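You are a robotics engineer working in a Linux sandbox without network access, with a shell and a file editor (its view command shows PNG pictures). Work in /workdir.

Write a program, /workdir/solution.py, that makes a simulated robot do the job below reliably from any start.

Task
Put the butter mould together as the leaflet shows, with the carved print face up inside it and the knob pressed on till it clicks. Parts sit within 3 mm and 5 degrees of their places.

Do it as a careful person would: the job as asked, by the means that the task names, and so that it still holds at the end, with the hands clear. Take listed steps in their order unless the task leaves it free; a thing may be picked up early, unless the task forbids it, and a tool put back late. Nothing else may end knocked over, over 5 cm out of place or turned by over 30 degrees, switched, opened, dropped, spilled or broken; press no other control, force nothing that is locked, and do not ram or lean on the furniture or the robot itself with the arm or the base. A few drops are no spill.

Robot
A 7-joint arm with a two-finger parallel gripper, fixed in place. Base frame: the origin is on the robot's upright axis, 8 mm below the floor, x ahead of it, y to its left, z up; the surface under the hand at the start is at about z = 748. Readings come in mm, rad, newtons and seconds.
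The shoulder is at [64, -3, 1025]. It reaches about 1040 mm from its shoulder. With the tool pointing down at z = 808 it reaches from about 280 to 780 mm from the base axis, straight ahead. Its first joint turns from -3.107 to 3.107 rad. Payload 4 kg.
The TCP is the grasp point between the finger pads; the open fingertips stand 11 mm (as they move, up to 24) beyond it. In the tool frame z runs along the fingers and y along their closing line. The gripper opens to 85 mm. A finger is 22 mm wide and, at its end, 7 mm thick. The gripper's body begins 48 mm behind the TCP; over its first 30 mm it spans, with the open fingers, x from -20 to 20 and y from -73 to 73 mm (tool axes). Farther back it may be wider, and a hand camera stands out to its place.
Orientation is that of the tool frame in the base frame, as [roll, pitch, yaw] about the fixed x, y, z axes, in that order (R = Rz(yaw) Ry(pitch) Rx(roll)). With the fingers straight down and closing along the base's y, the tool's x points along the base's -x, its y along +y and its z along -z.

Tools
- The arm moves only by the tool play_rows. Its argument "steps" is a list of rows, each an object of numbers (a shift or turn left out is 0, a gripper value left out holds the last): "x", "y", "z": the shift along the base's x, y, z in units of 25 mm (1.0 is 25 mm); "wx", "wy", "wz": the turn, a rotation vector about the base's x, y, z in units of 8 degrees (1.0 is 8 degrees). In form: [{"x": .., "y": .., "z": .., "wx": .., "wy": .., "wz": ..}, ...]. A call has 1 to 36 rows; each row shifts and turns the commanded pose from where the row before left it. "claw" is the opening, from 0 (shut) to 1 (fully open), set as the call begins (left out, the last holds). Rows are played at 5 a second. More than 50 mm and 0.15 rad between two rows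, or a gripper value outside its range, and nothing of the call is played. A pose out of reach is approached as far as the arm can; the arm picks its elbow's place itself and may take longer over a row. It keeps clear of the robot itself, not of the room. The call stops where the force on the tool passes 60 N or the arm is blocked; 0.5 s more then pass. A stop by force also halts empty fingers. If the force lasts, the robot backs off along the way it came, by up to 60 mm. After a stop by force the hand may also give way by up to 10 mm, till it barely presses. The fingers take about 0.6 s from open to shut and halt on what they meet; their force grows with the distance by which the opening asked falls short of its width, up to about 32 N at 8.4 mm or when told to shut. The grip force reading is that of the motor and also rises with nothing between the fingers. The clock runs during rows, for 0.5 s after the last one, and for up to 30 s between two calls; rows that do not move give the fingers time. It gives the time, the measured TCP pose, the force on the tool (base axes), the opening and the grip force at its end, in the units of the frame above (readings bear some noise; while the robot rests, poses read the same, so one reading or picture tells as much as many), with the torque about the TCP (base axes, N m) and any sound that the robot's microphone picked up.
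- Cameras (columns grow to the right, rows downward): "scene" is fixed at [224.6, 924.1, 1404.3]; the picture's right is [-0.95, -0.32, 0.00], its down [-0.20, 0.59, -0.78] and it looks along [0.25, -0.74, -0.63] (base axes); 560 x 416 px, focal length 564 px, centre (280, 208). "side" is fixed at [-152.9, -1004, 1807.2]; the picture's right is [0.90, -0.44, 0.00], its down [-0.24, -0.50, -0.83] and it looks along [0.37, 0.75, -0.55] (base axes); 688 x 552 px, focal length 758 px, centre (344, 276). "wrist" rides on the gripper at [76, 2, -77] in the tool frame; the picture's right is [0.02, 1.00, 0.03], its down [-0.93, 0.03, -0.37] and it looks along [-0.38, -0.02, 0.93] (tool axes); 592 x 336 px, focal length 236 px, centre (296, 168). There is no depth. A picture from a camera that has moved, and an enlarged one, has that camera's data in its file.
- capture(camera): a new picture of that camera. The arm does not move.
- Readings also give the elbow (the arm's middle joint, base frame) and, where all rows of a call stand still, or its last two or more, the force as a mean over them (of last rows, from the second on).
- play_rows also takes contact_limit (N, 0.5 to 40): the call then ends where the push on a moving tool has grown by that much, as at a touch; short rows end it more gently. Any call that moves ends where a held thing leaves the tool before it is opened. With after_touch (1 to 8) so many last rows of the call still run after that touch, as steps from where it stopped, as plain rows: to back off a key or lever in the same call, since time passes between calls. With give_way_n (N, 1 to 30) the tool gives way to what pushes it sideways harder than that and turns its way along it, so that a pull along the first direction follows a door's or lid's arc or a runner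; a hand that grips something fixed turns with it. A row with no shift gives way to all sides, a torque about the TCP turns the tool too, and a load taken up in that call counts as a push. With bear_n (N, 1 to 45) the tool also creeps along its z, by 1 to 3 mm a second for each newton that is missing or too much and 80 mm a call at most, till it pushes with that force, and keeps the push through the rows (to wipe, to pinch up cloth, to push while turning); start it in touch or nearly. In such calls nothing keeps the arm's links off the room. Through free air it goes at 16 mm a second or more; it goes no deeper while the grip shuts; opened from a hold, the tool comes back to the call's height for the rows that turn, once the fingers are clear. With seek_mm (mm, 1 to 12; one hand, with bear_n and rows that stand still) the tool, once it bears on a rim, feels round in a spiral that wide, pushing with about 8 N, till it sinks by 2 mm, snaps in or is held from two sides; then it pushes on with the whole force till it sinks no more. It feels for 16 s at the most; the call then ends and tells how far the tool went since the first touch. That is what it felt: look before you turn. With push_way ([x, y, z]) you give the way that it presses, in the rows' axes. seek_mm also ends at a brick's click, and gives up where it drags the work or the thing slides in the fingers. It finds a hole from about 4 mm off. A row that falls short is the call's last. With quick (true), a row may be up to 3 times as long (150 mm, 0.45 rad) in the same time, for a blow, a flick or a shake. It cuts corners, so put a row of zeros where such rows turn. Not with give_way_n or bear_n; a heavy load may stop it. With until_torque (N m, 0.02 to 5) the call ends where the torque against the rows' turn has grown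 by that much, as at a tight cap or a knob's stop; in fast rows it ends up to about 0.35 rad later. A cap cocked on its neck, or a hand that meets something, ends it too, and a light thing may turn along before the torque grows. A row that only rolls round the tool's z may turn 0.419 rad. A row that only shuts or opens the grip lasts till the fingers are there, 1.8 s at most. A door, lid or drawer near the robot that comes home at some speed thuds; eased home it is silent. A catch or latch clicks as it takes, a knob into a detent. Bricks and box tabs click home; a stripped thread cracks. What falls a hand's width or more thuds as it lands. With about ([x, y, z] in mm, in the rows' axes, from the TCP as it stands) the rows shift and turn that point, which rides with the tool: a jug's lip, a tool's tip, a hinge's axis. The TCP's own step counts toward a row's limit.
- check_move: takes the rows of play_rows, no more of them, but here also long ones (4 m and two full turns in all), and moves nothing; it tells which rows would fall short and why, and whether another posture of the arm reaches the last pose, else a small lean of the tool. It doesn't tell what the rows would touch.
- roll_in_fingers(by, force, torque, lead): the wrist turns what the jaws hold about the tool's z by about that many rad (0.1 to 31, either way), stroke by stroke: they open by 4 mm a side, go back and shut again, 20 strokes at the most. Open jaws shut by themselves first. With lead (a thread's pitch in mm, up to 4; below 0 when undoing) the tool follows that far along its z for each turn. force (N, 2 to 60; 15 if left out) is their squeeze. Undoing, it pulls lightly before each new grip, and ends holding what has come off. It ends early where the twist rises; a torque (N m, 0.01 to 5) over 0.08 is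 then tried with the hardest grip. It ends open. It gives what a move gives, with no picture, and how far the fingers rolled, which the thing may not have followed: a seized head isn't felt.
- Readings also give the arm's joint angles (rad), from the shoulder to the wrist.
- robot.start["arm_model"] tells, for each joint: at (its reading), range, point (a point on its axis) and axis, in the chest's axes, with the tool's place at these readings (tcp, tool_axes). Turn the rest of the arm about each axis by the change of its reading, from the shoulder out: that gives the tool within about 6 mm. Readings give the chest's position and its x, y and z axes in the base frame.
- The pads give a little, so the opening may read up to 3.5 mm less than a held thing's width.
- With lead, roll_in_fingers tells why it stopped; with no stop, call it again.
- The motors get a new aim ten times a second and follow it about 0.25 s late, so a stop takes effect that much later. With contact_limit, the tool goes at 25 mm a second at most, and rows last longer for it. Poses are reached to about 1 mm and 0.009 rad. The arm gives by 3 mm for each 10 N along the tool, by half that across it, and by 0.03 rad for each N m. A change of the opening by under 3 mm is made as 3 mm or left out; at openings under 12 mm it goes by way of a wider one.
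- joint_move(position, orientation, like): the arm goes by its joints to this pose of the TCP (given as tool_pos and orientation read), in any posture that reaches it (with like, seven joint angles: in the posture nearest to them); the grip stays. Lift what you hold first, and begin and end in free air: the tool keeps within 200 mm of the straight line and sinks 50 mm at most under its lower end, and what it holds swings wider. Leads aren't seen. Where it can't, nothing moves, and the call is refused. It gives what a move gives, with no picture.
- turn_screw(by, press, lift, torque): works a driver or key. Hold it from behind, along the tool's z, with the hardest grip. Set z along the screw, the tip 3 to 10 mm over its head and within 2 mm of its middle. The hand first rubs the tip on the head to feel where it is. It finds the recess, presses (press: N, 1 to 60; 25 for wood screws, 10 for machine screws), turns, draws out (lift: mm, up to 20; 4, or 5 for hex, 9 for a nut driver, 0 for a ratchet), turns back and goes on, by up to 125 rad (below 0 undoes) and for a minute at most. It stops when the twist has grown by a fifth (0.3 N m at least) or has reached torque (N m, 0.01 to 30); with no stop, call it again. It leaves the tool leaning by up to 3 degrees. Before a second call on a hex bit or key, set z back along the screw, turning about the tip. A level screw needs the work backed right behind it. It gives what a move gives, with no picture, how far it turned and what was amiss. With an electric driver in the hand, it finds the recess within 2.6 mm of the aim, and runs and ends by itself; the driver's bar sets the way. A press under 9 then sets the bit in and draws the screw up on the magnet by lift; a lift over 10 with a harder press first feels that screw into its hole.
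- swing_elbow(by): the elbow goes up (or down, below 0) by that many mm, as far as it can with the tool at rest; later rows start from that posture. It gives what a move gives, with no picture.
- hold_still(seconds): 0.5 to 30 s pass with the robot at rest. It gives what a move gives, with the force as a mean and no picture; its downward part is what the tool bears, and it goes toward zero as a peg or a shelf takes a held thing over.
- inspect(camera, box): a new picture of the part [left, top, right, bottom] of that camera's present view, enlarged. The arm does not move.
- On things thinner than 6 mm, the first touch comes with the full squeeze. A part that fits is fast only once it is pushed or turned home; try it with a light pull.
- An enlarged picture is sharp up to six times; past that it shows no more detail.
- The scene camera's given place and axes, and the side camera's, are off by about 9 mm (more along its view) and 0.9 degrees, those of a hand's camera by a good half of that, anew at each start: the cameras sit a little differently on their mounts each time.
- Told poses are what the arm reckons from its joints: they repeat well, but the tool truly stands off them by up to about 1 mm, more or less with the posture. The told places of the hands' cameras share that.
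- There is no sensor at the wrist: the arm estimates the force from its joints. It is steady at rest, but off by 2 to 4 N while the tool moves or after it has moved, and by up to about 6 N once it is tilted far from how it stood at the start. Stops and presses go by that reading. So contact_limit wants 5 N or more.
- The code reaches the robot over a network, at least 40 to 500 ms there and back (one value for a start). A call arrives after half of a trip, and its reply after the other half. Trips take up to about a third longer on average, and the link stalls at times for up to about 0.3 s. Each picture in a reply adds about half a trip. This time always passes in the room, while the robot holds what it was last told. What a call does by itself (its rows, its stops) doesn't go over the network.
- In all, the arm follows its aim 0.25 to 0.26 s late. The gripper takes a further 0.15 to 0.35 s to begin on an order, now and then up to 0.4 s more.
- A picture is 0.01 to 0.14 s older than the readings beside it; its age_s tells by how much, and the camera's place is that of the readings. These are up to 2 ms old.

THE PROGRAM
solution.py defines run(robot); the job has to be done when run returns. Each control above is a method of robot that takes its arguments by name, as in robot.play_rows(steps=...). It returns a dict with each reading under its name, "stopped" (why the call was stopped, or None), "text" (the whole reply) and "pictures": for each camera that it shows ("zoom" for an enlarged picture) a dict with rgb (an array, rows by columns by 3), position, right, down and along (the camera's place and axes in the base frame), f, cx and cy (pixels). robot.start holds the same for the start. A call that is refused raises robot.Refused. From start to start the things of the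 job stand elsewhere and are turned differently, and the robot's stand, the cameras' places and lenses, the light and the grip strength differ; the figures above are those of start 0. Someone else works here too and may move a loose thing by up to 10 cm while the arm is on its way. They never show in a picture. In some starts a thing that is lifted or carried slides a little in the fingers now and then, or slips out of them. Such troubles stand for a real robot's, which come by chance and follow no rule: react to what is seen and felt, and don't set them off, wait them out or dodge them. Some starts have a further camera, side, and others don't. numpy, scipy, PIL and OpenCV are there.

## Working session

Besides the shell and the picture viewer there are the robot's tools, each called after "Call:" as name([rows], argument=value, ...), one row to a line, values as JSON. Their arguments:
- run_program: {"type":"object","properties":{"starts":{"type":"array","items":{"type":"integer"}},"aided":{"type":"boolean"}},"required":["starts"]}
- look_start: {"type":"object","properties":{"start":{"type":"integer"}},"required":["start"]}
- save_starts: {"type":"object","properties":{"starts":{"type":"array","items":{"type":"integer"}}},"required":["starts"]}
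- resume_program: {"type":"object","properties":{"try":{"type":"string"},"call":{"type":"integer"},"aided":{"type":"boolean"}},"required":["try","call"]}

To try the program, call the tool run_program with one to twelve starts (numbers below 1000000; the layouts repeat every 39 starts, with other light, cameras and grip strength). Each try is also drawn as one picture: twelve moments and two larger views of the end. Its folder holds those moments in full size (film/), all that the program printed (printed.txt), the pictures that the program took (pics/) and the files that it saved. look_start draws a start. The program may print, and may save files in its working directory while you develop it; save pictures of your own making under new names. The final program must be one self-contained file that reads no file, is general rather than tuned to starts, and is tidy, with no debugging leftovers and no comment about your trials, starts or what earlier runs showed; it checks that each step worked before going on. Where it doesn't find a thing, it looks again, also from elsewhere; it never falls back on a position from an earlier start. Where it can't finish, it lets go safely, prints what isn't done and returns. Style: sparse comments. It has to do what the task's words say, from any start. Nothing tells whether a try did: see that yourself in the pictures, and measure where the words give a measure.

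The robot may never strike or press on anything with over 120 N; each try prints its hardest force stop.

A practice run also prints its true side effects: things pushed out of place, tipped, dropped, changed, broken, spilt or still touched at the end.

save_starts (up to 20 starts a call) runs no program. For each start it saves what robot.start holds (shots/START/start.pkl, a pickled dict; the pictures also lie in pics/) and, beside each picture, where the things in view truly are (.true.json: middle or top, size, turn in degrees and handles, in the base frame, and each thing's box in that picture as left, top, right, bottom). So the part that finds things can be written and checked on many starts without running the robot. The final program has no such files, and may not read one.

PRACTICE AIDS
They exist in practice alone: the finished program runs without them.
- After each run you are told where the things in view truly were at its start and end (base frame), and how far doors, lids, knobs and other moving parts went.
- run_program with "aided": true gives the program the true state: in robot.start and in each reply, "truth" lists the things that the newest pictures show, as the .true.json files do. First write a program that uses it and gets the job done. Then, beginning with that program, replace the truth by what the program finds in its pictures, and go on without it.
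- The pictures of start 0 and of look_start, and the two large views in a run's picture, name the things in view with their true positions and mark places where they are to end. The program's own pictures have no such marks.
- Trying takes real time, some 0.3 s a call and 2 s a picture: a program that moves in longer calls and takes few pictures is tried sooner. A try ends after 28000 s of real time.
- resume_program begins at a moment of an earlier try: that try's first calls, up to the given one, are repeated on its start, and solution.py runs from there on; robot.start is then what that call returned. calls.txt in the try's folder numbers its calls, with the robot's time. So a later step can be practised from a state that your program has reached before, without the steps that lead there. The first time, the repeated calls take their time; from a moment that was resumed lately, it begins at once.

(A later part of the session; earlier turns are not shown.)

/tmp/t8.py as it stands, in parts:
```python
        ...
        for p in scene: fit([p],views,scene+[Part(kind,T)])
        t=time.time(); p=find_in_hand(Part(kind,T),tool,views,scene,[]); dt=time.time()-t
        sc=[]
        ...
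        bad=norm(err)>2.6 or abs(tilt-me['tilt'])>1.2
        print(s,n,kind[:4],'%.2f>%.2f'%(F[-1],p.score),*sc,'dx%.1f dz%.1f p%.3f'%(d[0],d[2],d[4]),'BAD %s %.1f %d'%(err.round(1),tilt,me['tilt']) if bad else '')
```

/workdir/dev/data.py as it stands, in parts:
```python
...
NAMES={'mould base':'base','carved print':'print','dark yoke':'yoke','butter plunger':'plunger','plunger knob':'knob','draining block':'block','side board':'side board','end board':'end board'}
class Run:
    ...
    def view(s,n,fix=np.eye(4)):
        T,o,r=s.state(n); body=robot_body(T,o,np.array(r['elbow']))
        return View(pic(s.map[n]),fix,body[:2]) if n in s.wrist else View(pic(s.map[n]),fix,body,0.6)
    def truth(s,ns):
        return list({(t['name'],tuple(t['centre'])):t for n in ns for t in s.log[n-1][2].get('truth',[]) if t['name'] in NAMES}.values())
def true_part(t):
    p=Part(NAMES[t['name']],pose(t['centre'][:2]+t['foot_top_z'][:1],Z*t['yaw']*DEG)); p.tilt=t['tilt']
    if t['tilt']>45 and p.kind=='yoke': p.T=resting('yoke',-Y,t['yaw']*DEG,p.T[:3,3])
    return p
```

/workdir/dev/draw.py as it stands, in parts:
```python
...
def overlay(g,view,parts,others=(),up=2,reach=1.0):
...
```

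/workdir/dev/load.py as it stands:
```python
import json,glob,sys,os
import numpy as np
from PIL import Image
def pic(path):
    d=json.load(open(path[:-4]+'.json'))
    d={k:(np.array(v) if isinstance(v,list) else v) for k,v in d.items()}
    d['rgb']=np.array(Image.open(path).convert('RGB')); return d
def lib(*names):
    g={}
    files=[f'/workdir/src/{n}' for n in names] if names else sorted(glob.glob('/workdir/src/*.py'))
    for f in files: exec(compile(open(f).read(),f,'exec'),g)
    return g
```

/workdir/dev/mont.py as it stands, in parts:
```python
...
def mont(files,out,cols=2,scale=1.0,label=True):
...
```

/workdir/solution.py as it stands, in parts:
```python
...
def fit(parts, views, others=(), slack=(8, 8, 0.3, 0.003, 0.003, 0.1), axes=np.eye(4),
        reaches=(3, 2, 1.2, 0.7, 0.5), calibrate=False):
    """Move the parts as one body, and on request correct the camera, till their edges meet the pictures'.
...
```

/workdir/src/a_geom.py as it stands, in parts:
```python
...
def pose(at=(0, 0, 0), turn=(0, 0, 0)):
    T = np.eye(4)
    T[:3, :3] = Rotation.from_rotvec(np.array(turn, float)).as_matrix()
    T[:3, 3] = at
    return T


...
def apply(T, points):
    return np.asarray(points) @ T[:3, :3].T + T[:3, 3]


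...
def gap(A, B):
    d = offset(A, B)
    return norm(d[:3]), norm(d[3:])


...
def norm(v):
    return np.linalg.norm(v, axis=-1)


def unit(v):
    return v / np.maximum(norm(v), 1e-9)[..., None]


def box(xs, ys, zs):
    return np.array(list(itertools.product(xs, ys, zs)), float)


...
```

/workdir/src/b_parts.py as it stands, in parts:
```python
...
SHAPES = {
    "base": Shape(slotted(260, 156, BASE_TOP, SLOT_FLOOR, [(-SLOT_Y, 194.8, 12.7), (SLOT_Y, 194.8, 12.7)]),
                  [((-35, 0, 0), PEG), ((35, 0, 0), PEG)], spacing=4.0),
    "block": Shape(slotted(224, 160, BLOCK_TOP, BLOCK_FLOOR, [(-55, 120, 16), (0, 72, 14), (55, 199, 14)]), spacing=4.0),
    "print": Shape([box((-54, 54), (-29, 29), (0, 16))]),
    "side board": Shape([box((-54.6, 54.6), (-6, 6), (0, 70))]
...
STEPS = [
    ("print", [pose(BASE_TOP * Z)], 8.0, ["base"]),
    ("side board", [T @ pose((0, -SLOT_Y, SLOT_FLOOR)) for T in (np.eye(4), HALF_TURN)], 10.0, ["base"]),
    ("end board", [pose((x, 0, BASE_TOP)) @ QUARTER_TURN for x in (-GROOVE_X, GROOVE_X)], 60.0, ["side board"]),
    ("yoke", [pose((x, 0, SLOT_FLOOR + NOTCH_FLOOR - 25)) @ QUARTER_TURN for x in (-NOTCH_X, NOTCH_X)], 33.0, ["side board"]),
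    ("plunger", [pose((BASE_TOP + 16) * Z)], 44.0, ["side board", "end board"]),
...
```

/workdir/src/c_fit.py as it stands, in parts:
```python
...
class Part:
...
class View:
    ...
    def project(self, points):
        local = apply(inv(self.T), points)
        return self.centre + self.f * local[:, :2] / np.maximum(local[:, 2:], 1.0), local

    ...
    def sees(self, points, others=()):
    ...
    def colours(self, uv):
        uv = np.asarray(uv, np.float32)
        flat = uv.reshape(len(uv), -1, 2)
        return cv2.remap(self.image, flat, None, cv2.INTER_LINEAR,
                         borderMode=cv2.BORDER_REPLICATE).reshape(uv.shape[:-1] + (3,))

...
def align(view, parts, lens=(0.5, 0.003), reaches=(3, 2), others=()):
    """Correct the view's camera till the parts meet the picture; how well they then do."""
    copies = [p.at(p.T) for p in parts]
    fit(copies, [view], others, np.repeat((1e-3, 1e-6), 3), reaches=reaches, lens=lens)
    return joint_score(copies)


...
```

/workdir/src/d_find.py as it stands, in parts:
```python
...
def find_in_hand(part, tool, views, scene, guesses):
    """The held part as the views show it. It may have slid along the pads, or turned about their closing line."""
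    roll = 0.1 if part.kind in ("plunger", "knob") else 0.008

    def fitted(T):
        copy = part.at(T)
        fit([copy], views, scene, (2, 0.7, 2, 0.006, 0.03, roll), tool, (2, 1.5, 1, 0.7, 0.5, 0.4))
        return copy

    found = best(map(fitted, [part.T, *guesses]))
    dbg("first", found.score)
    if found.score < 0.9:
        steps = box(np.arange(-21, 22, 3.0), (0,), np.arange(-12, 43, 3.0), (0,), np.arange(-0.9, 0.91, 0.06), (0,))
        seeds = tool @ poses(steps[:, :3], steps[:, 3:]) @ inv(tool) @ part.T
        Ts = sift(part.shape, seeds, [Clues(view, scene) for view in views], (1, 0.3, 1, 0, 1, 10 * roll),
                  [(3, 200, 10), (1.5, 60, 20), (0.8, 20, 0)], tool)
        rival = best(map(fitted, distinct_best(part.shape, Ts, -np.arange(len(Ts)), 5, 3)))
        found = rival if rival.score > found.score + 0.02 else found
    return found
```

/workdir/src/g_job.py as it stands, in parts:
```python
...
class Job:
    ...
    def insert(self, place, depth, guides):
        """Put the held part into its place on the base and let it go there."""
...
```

```bash
cd /workdir && python3 - <<'E'
p='/workdir/src/a_geom.py'; s=open(p).read()
s=s.replace('''def box(xs, ys, zs):
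    return np.array(list(itertools.product(xs, ys, zs)), float)''','''def box(*values):
    return np.array(list(itertools.product(*values)), float)''')
open(p,'w').write(s)
E
time (python3 /tmp/t8.py 39 42 45 49 > /tmp/o1 2>&1 &  python3 /tmp/t8.py 51 56 60 75 >/tmp/o2 2>&1; wait); cat /tmp/o1 /tmp/o2 | sed -E 's/([ ,>a-z-])0\./\1./g' | paste - - 
```

```text
39 36 prin .85>.85 .86/15 .79/16 dx-.9 dz.7 p-.014 	39 39 prin .90>.90 .89/15 .85/15 dx.2 dz.5 p-.005 
39 58 side .83>.83 .82/28 .83/28 dx-.8 dz1.0 p-.002 	39 61 side .84>.84 .74/24 .89/32 dx.2 dz.6 p-.004 
39 79 side .85>.88 .81/22 .90/27 dx-.5 dz.7 p-.007 	39 82 side .82>.82 .70/23 .88/36 dx1.3 dz.2 p.017 
39 107 end  .76>.89 .89/12 .81/12 dx-3.6 dz1.0 p-.054 	39 110 end  .74>.74 .90/15 .54/15 dx.6 dz-.9 p-.005 
39 131 end  .80>.80 .86/16 .61/8 dx-.2 dz-.5 p-.008 	39 134 end  .76>.76 .82/15 .62/16 dx.7 dz-1.3 p.002 
39 150 yoke .83>.83 .81/18 .81/24 dx.1 dz.1 p-.005 	39 172 yoke .89>.89 .84/15 .92/15 dx-.5 dz-.1 p-.023 
39 197 plun .86>.86 .85/25 .84/22 dx-.2 dz-.3 p.004 	42 35 prin .89>.89 .94/15 .60/14 dx-.1 dz.4 p-.007 
42 38 prin .83>.87 .82/15 .85/12 dx-.3 dz1.1 p.012 	42 54 side .36>.87 .81/23 .88/26 dx.0 dz29.7 p.004 BAD [-1.  -.1  1.3] 2.4 1
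42 57 side .36>.81 .76/24 .82/31 dx2.3 dz30.5 p.006 	45 36 prin .94>.94 .93/15 .88/8 dx-.0 dz.6 p-.006 
45 39 prin .96>.96 .94/15 .91/10 dx.0 dz.3 p-.005 	45 56 side .43>.45 .49/17 .36/12 dx24.7 dz31.2 p.665 BAD [ -.2   2.8 -21. ] 38.0 0
45 59 side .86>.86 .80/24 .89/25 dx.8 dz1.4 p.011 BAD [-.1 -.5  1.4] .5 2	45 76 side .92>.92 .88/24 .92/25 dx1.7 dz1.2 p.028 
45 98 side .90>.90 .87/24 .89/25 dx2.0 dz.8 p.035 	45 115 side .92>.92 .85/21 .95/26 dx.3 dz.8 p.001 
45 118 side .91>.91 .88/20 .91/25 dx.2 dz.3 p.004 	45 136 end  .68>.68 .84/15 .20/6 dx-.8 dz.1 p-.015 
45 139 end  .89>.89 .88/15 .85/18 dx.4 dz-.6 p.005 	45 160 end  .84>.84 .82/15 .81/14 dx-1.4 dz1.0 p-.008 
45 163 end  .77>.77 .79/15 .72/18 dx1.4 dz-1.2 p.016 	45 180 yoke .78>.78 .78/13 .00/0 dx-.4 dz-.0 p-.006 
45 183 yoke .81>.84 .80/18 .82/27 dx.3 dz-4.4 p.004 	45 202 yoke .64>.64 .65/18 .56/19 dx.0 dz-.1 p-.022 
45 224 plun .83>.83 .84/22 .80/22 dx-.3 dz-.2 p.011 	45 246 knob .78>.78 .75/18 .76/12 dx.0 dz.4 p.005 
49 35 prin .93>.93 .93/15 .88/13 dx-.4 dz-.7 p-.005 	49 57 side .91>.91 .83/24 .94/29 dx-.1 dz.4 p-.001 
49 78 side .84>.84 .70/23 .92/33 dx-1.2 dz.2 p-.005 	49 101 end  .71>.82 .79/16 .80/14 dx-2.9 dz-.4 p-.045 
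49 123 end  .75>.75 .82/16 .40/17 dx.3 dz-1.2 p-.012 	51 36 prin .79>.87 .87/6 .62/11 dx-1.2 dz.5 p-.002 
51 39 prin .81>.81 .89/15 .72/15 dx.2 dz-.1 p-.001 	51 59 side .87>.87 .76/19 .91/31 dx-.8 dz.8 p-.009 
51 81 side .79>.79 .59/23 .91/32 dx.2 dz1.2 p.002 	51 84 side .76>.76 .59/23 .92/27 dx.5 dz.1 p-.002 
51 106 side .47>.81 .64/23 .90/31 dx-.9 dz5.9 p.012 	51 123 end  .75>.75 .90/14 .56/16 dx.2 dz-.6 p.005 
51 126 end  .75>.79 .89/14 .65/16 dx.7 dz-1.9 p.000 	51 159 yoke .84>.84 .76/17 .88/19 dx-.3 dz.9 p-.015 
51 162 yoke .36>.79 .80/18 .76/22 dx.1 dz10.2 p.005 	51 178 yoke .33>.86 .89/12 .81/24 dx-12.5 dz8.7 p-.469 
51 181 yoke .30>.83 .81/12 .79/24 dx-11.8 dz8.9 p-.465 	51 199 yoke .30>.85 .83/12 .80/23 dx-5.5 dz8.4 p-.399 
51 218 yoke .31>.77 .59/12 .84/24 dx-5.7 dz8.7 p-.525 	51 238 yoke .30>.78 .64/12 .81/24 dx-5.8 dz8.8 p-.523 
51 275 yoke .79>.79 .75/18 .78/20 dx-.7 dz.5 p-.008 	51 297 plun .79>.79 .79/24 .76/22 dx-.5 dz-.2 p-.005 
51 300 plun .75>.78 .77/22 .73/21 dx.5 dz-.7 p-.007 	51 316 knob .74>.74 .71/18 .73/19 dx-.7 dz.4 p-.004 
51 319 knob .74>.74 .74/17 .69/17 dx-.4 dz.1 p-.003 	51 343 knob .77>.77 .79/19 .71/17 dx-.5 dz1.0 p-.010 
51 346 knob .80>.80 .78/19 .78/14 dx-.7 dz.7 p-.014 	56 36 prin .91>.91 .94/15 .83/12 dx-.7 dz-.3 p-.008 
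56 58 side .87>.87 .79/19 .91/20 dx-.4 dz.4 p-.003 	60 35 prin .95>.95 .93/15 .71/12 dx-.5 dz-.1 p-.004 
60 38 prin .84>.84 .88/15 .74/12 dx.1 dz-.5 p-.005 	60 55 side .89>.89 .88/20 .80/17 dx-.7 dz.1 p-.011 
60 78 side .67>.67 .60/20 .31/7 dx.2 dz-.4 p-.000 BAD [-.3  .7  1.2] .1 2	60 102 end  .88>.88 .88/14 .00/0 dx-2.4 dz.4 p-.022 
60 125 end  .62>.74 .84/9 .63/12 dx-9.9 dz-2.0 p-.177 BAD [-1.  -2.9 -2.9] 10.1 0	60 146 yoke .64>.77 .71/4 .75/19 dx-7.7 dz-1.2 p-.095 BAD [ .5 -4.3  1.8] 5.3 0
75 35 prin .89>.96 .93/14 .92/15 dx-.1 dz.3 p-.007 	75 39 prin .78>.78 .85/14 .67/13 dx.0 dz-.3 p-.011 
75 58 side .90>.90 .86/19 .89/39 dx-.6 dz1.2 p-.005 	75 61 side .87>.87 .81/19 .89/25 dx.0 dz.1 p-.006 
75 86 side .90>.90 .85/19 .89/25 dx-.6 dz-.3 p-.004 	75 89 side .79>.79 .83/18 .72/24 dx-.3 dz.6 p-.003 
75 108 end  .74>.82 .85/13 .75/14 dx.9 dz-2.3 p.016 BAD [-.4 -3.1 -2. ] .1 0	75 111 end  .64>.81 .87/14 .71/18 dx.5 dz1.3 p-.056 
75 132 end  .88>.88 .89/13 .59/17 dx-.2 dz-1.3 p-.008 	75 135 end  .77>.81 .89/13 .67/16 dx.6 dz-3.3 p-.009 
75 153 end  .62>.62 .72/9 .53/15 dx.3 dz-.6 p-.003 BAD [-.5  .1 -2.6] 4.1 3	75 156 end  .84>.84 .85/12 .79/18 dx2.5 dz.6 p.035 
75 182 end  .31>.71 .88/9 .57/16 dx18.3 dz-9.0 p.707 	75 201 end  .39>.74 .82/8 .66/16 dx14.2 dz-6.7 p.603 
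75 224 yoke .76>.76 .66/18 .83/19 dx-1.7 dz1.2 p-.024 BAD [ .4 -2.5 -1. ] 1.3 1	75 227 yoke .80>.80 .68/18 .85/28 dx-.1 dz-.0 p-.016 BAD [ .4 -2.2 -.1] .8 3
75 263 plun .23>.75 .72/27 .77/26 dx-3.2 dz25.1 p.010 	75 267 plun .43>.73 .79/23 .63/29 dx24.6 dz24.3 p.427 BAD [-.9 -2.1  . ] 24.3 22
real	0m34.031s
user	1m3.181s
sys	0m0.586s
```

```bash
cd /workdir && cat > /tmp/t9.py <<'E'
import sys; sys.path.insert(0,'/workdir/dev')
from data import *
out=[]
for a in sys.argv[1:]:
    s,m=map(int,a.split(':'))
    r=Run('017_start%d'%s); sfix=pickle.load(open(r.dir+'/scenefix.pkl','rb'))
    n,kind,T,tool,op,fix=[e for e in r.keep if e[0]==m and e[1] in SHAPES][0]
    tr=r.truth([n,n-1]); me=min((t for t in tr if NAMES[t['name']]==kind),key=lambda t:norm(t['centre']-tool[:3,3]))
    scene=[true_part(t) for t in tr if t is not me and t['tilt']<4]
    views=[r.view(n,fix),r.view(n-1,sfix)]
    p=Part(kind,T); fit([p],views,scene,(.5,.7,.5,.006,.005,.008),tool,(2,1.5,1,.7))
    out+=[overlay(g,v,[p],scene,up=1) for v in views]
mont(out,'/tmp/m.png',4,0.62)
E
python3 /tmp/t9.py 45:56 60:125 60:146 45:136 49:123 60:78
```

```text
(no output)
```

View /tmp/m.png

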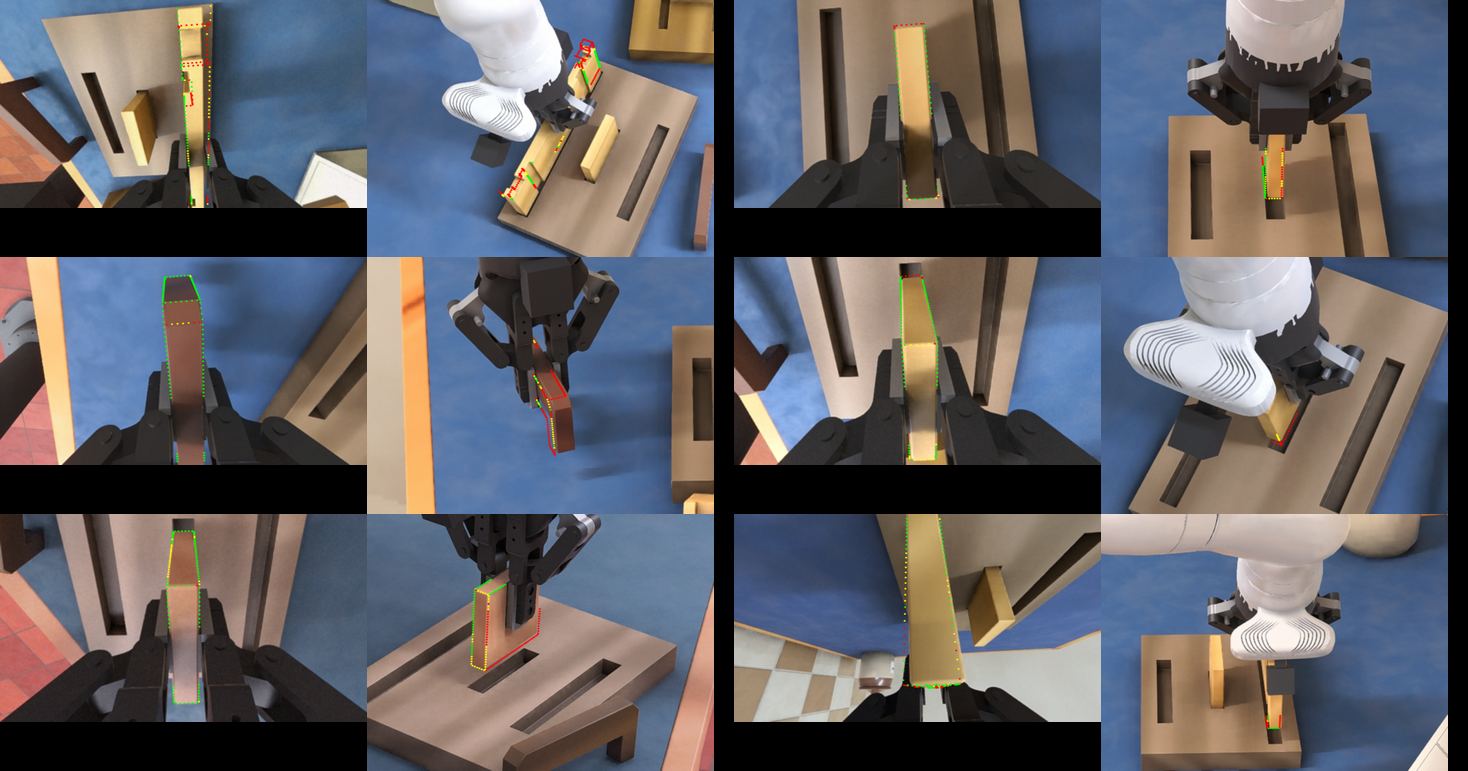

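```bash
cd /workdir && python3 - <<'E'
s=open('/tmp/t8.py').read()
old=s[s.index("        scene=[true_part"):s.index("        t=time.time(); p=find")]
s=s.replace(old,'''        scene=[true_part(t) for t in tr if norm(np.array(t['centre'])-me['centre'])>5 and t['tilt']<4]
        B=found[0][1]; cands=[Part(*f) for f in found]+[Part(k,B@pl) for k,pls,_,_ in STEPS for pl in pls]
        scene=list({next((c for c in cands if c.kind==p.kind and norm(c.middle-p.middle)<3.5),p) for p in scene})
        views=[r.view(n,fix),r.view(n-1,sfix)]; views[1].play=1.0
        al=align(views[1],scene,(1.5,.001),(4,3,2,1),[Part(kind,T)])
''')
s=s.replace("        print(s,n,","        if bad or p.score<.72 or abs(d[4])>.03 or abs(d[2])>1.5: print(s,n,'al%.2f'%al,(Part(kind,T).middle-me['centre']).round(),")
open('/tmp/t8.py','w').write(s)
E
(python3 /tmp/t8.py 39 42 45 49 > /tmp/o1 2>&1 &  python3 /tmp/t8.py 51 56 60 75 >/tmp/o2 2>&1; wait); cat /tmp/o1 /tmp/o2 | sed -E 's/([ ,>a-z-])0\./\1./g'
```

```text
39 107 al.89 [0. 2. .] end  .81>.85 .89/15 .76/14 dx-3.9 dz1.4 p-.042 
42 54 al.67 [-. -. 31.] side .36>.84 .79/23 .87/26 dx.7 dz29.9 p.007 BAD [-1.1  .5  1.1] 2.5 1
42 57 al.89 [-2. -. 31.] side .35>.81 .76/23 .81/31 dx2.3 dz30.5 p.006 
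45 56 al.92 [-. -. 18.] side .51>.91 .89/24 .89/33 dx-.4 dz17.9 p-.002 
45 59 al.89 [-. -1.  3.] side .86>.86 .79/24 .89/25 dx.8 dz1.6 p.012 BAD [-.1 -.5  1.3] .6 2
45 98 al.88 [-. -2.  1.] side .90>.90 .87/24 .88/25 dx2.0 dz.8 p.036 
45 183 al.95 [-1. -1. -5.] yoke .82>.82 .74/18 .61/28 dx.4 dz-2.0 p.006 BAD [-.7  .2 -2.6] .5 1
45 202 al.90 [-1. -. -1.] yoke .63>.63 .66/18 .53/19 dx-.0 dz-.0 p-.022 
49 101 al.93 [-.  2.  1.] end  .72>.80 .79/16 .73/14 dx-2.4 dz-.4 p-.035 
51 106 al.78 [ 1. -1.  5.] side .47>.80 .64/23 .90/31 dx-.9 dz5.4 p.012 
51 162 al.93 [ . -2. 10.] yoke .36>.79 .80/19 .76/22 dx.2 dz10.2 p.006 
51 178 al.92 [ 1. -1. 11.] yoke .35>.86 .89/12 .81/24 dx-12.5 dz8.1 p-.469 
51 181 al.95 [ 1.  . 10.] yoke .29>.83 .85/12 .78/24 dx-11.8 dz8.1 p-.466 
51 199 al.89 [ . -5. 10.] yoke .30>.84 .83/12 .81/23 dx-5.5 dz8.2 p-.399 
51 218 al.87 [ 1. -5. 10.] yoke .30>.77 .59/12 .85/24 dx-5.6 dz8.7 p-.523 
51 238 al.87 [ 1. -6. 10.] yoke .30>.78 .64/12 .82/24 dx-5.8 dz8.4 p-.523 
60 78 al.89 [1. 1. 1.] side .69>.69 .62/20 .52/7 dx-.4 dz.1 p-.000 BAD [-.2  1.4  1.2] .1 2
60 125 al.87 [-.  1.  1.] end  .63>.69 .58/14 .55/14 dx11.4 dz-3.8 p.514 BAD [-.6 -5.6  6. ] 29.4 0
60 146 al.86 [-1.  1.  1.] yoke .59>.66 .44/18 .82/21 dx-6.6 dz-6.4 p.008 BAD [ .5 -5.6  7.1] .6 0
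75 108 al.83 [-1. -3. -4.] end  .75>.81 .82/13 .76/15 dx1.1 dz-2.1 p.020 BAD [-.5 -3.  -2.2] .2 0
75 111 al.88 [-3. -2.  2.] end  .64>.81 .88/13 .72/18 dx.5 dz.8 p-.057 
75 135 al.84 [-. -1. -2.] end  .89>.89 .91/13 .64/18 dx.3 dz-1.9 p-.000 
75 153 al.83 [-1.  2. -3.] end  .63>.63 .69/10 .53/15 dx.4 dz-.9 p.001 
75 156 al.77 [-2. -1.  2.] end  .84>.84 .86/13 .79/19 dx2.6 dz.7 p.037 
75 182 al.79 [ 1. -. -2.] end  .34>.75 .87/8 .64/17 dx17.6 dz-9.6 p.679 
75 201 al.73 [ 1. -1.  3.] end  .37>.73 .78/8 .65/16 dx14.4 dz-6.9 p.605 
75 227 al.67 [ . -3. -.] yoke .79>.79 .67/18 .85/28 dx-.0 dz.1 p-.017 BAD [ .5 -2.2 -.2] .8 3
75 263 al.48 [-1. -. 25.] plun .23>.74 .72/27 .77/26 dx-3.2 dz25.1 p.010 
75 267 al.70 [-4.  7. 24.] plun .45>.76 .76/23 .73/30 dx23.4 dz24.3 p.402 
```

```bash
cd /workdir && cat > /tmp/t9.py <<'E'
import sys; sys.path.insert(0,'/workdir/dev')
from data import *
out=[]
for a in sys.argv[1:]:
    s,m=map(int,a.split(':'))
    r=Run('017_start%d'%s); sfix=pickle.load(open(r.dir+'/scenefix.pkl','rb')); found,top,fix=pickle.load(open(r.dir+'/found.pkl','rb'))
    n,kind,T,tool,op,fix=[e for e in r.keep if e[0]==m and e[1] in SHAPES][0]
    tr=r.truth([n,n-1]); me=min((t for t in tr if NAMES[t['name']]==kind),key=lambda t:norm(t['centre']-tool[:3,3]))
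    print([[t['centre'] for t in r.truth([k]) if t['name']==me['name']] for k in (n-1,n)],Part(kind,T).middle,[pic(r.map[k]).get('age_s') for k in (n-1,n)],pic(r.map[n-1])['position'],pic(r.map[n-1])['f'])
    scene=[true_part(t) for t in tr if norm(np.array(t['centre'])-me['centre'])>5 and t['tilt']<4]
    B=found[0][1]; cands=[Part(*f) for f in found]+[Part(k,B@pl) for k,pls,_,_ in STEPS for pl in pls]
    scene=list({next((c for c in cands if c.kind==p.kind and norm(c.middle-p.middle)<3.5),p) for p in scene})
    views=[r.view(n,fix),r.view(n-1,sfix)]
    p=Part(kind,T); fit([p],views[:1],scene,(.5,.7,.5,.006,.005,.008),tool,(2,1.5,1,.7))
    out+=[overlay(g,views[1],[p]+scene,up=1)]
mont(out,'/tmp/m.png',2,1)
E
python3 /tmp/t9.py 60:125 60:146 45:183 75:108
```

```text
[[[715.0, 494.0, 808.0], [566.0, 26.0, 759.0]], [[715.0, 494.0, 808.0], [566.0, 26.0, 759.0]]] [714.902 495.264 808.807] [0.093, 0.079] [ 463.5 -513.1 1463.7] 2671.2
[[[533.0, 498.0, 792.0], [464.0, -42.0, 762.0]], [[533.0, 497.0, 792.0], [464.0, -42.0, 762.0]]] [532.195 499.031 792.715] [0.075, 0.085] [ 463.5 -513.1 1463.7] 2487.0
[[[514.0, 76.0, 894.0], [365.0, 59.0, 763.0]], [[514.0, 76.0, 894.0], [365.0, 59.0, 763.0]]] [513.319  75.488 889.307] [0.054, 0.028] [ 275.9  665.2 1618.1] 2472.6
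[[[508.0, 316.0, 818.0], [470.0, -277.0, 787.0]], [[508.0, 316.0, 818.0], [470.0, -277.0, 787.0]]] [506.852 312.795 813.738] [0.12, 0.124] [ 262.3  673.  1516.3] 1853.8
```

View /tmp/m.png

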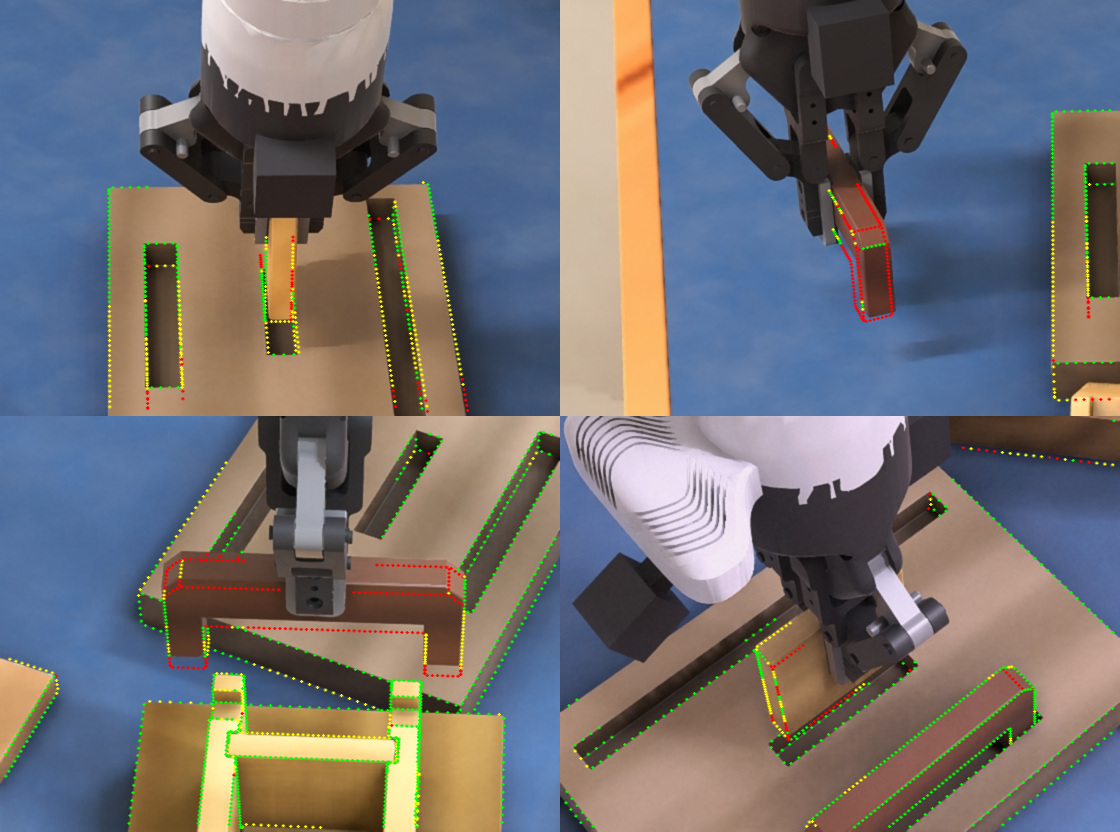

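```bash
cd /workdir && python3 - <<'E'
p='/workdir/src/d_find.py'; s=open(p).read()
s=s.replace("tool, (2, 1.5, 1, 0.7, 0.5, 0.4))","tool, (3.5, 3, 2, 1.5, 1, 0.7, 0.5))")
s=s.replace("found = rival if rival.score > found.score + 0.02 else found","found = rival if rival.score > found.score + min(0.02 + np.dot(gap(found.T, rival.T), (0.01, 0.3)), 0.15) else found")
open(p,'w').write(s)
E
sed -i 's/views\[1\].play=1.0/views[1].play=0.7/' /tmp/t8.py
(python3 /tmp/t8.py 39 42 45 49 > /tmp/o1 2>&1 &  python3 /tmp/t8.py 51 56 60 75 >/tmp/o2 2>&1; wait); cat /tmp/o1 /tmp/o2 | sed -E 's/([ ,>a-z-])0\./\1./g' | cut -c1-130
```

```text
42 54 al.68 [-. -. 31.] side .36>.85 .79/23 .86/26 dx.7 dz30.2 p.007 BAD [-1.1  .5  .8] 2.5 1
42 57 al.88 [-2. -. 31.] side .36>.87 .79/24 .90/31 dx2.0 dz30.8 p.001 
45 56 al.92 [-. -. 18.] side .52>.91 .89/24 .90/33 dx-.4 dz18.0 p-.002 
45 59 al.89 [-. -1.  3.] side .86>.86 .79/24 .89/25 dx.9 dz1.7 p.013 BAD [-.1 -.4  1.2] .7 2
45 98 al.88 [-. -2.  1.] side .90>.90 .87/24 .89/25 dx2.1 dz.8 p.036 
45 183 al.96 [-1. -1. -5.] yoke .84>.84 .77/18 .83/28 dx-.0 dz-3.9 p.002 
45 202 al.90 [-1. -. -1.] yoke .64>.64 .65/18 .53/19 dx.0 dz-.0 p-.023 
51 106 al.78 [ 1. -1.  5.] side .80>.80 .65/23 .90/31 dx-1.0 dz4.1 p.011 
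51 162 al.93 [ . -2. 10.] yoke .47>.80 .81/18 .76/22 dx.2 dz10.0 p.005 
51 178 al.92 [ 1. -1. 11.] yoke .36>.86 .89/11 .81/24 dx-12.5 dz8.6 p-.469 
51 181 al.95 [ 1.  . 10.] yoke .30>.82 .87/12 .77/24 dx-11.8 dz8.1 p-.467 
51 199 al.89 [ . -5. 10.] yoke .25>.86 .83/12 .81/23 dx-5.5 dz8.1 p-.399 
51 218 al.87 [ 1. -5. 10.] yoke .32>.78 .59/12 .84/24 dx-5.6 dz8.6 p-.525 
51 238 al.87 [ 1. -6. 10.] yoke .31>.79 .64/12 .81/24 dx-5.8 dz8.8 p-.524 
60 78 al.89 [1. 1. 1.] side .71>.71 .65/20 .52/7 dx-.3 dz.0 p-.000 BAD [-.3  1.4  1.2] .2 2
60 102 al.82 [ 1. -1.  1.] end  .87>.87 .87/14 .00/0 dx-2.6 dz.7 p-.033 
60 125 al.88 [-.  1.  1.] end  .63>.63 .67/9 .55/12 dx.8 dz-.1 p-.006 
75 108 al.83 [-1. -3. -4.] end  .74>.83 .82/13 .77/15 dx1.3 dz-2.3 p.021 BAD [-.4 -2.8 -2. ] .2 0
75 111 al.88 [-3. -2.  2.] end  .65>.78 .86/14 .68/18 dx.6 dz1.3 p-.054 
75 132 al.88 [ .  . -1.] end  .87>.87 .90/13 .59/17 dx-.1 dz-1.6 p-.011 
75 135 al.84 [-. -1. -2.] end  .89>.89 .91/13 .65/18 dx.4 dz-2.0 p-.001 
75 153 al.83 [-1.  2. -3.] end  .67>.67 .83/10 .52/15 dx.5 dz-2.1 p.008 BAD [-.6 -.2 -1.1] 4.3 3
75 156 al.77 [-2. -1.  2.] end  .84>.84 .86/13 .79/19 dx2.7 dz.6 p.037 
75 182 al.79 [ 1. -. -2.] end  .35>.70 .87/8 .58/16 dx18.7 dz-9.5 p.719 BAD [-.3 -1.   .8] 41.5 40
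75 201 al.73 [ 1. -1.  3.] end  .39>.74 .78/8 .66/16 dx14.3 dz-7.0 p.603 
75 227 al.67 [ . -3. -.] yoke .78>.78 .65/18 .85/28 dx-.1 dz.1 p-.018 BAD [ .5 -2.2 -.3] .9 3
75 263 al.48 [-1. -. 25.] plun .24>.74 .72/27 .77/26 dx-3.3 dz25.3 p.010 
75 267 al.70 [-4.  7. 24.] plun .45>.78 .76/23 .74/30 dx22.8 dz24.2 p.398 
```

```bash
cd /workdir && cat > /tmp/t10.py <<'E'
import sys; sys.path.insert(0,'/workdir/dev')
from data import *
def tex(view,T,z,part,others):
    pts=apply(T,box(np.arange(-42,43,1.5),np.arange(-12,13,1.5),(z,))); seen=view.sees(pts,others)
    cos=unit(view.T[:3,3]-pts.mean(0))@T[:3,2]
    if seen.mean()<.5 or abs(cos)<.3: return None
    grey=np.log(view.colours(view.project(pts)[0]).mean(1)+20).reshape(57,-1)
    return np.median(np.abs(grey-cv2.GaussianBlur(grey,(0,0),2.5)).ravel()[seen])
for s in (39,42,45,49,51,56,60,75):
    r=Run('017_start%d'%s); found,top,fix=pickle.load(open(r.dir+'/found.pkl','rb')); parts=[Part(*f) for f in found]; p=[p for p in parts if p.kind=='print'][0]
    a=[];b=[]
    for n in r.wrist[:13]:
        v=r.view(n,fix); a.append(tex(v,p.T,16,p,parts)); b.append(tex(v,parts[0].T@pose((0,60,0)),36,p,parts)); b.append(tex(v,parts[0].T,36,p,parts))
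    print(s,[round(1000*x) for x in a if x],[round(1000*x) for x in b if x])
E
python3 /tmp/t10.py
```

```text
39 [51, 54, 141, 119] [14, 13, 6, 10, 7, 12, 7, 12, 7, 15, 6, 11, 8, 14, 7, 14, 7, 12]
42 [41, 46, 47, 50, 54, 50, 103, 135, 118] [7, 12, 7, 13, 5, 9, 7, 12, 8, 11, 7, 13, 7, 13, 8, 13, 7, 13, 7, 12]
45 [50, 64, 70, 74, 108, 157, 138] [8, 16, 7, 17, 7, 7, 12, 8, 17, 9, 14, 9, 14, 9, 15, 9, 16, 8, 17, 9, 14]
49 [81, 79, 89, 88, 116, 121, 160, 133] [9, 14, 7, 14, 9, 17, 9, 16, 9, 19, 8, 17, 8, 16, 9, 19, 9, 16]
51 [79, 90, 88, 160, 147] [8, 14, 8, 12, 8, 12, 9, 8, 15, 8, 15, 8, 15, 8, 15, 8, 15]
56 [63, 68, 67, 108, 138, 115] [9, 17, 9, 16, 7, 12, 8, 17, 9, 12, 9, 15, 9, 17, 10, 18, 10, 17, 9, 16]
60 [79, 92, 88, 132, 130, 146, 104] [8, 12, 8, 14, 5, 12, 6, 14, 7, 13, 7, 15, 7, 15, 6, 15, 6, 14, 6, 16, 6, 13]
75 [81, 95, 74, 132, 141, 104] [8, 15, 8, 13, 7, 13, 8, 16, 8, 14, 8, 15, 8, 15, 8, 15, 8, 13]
```

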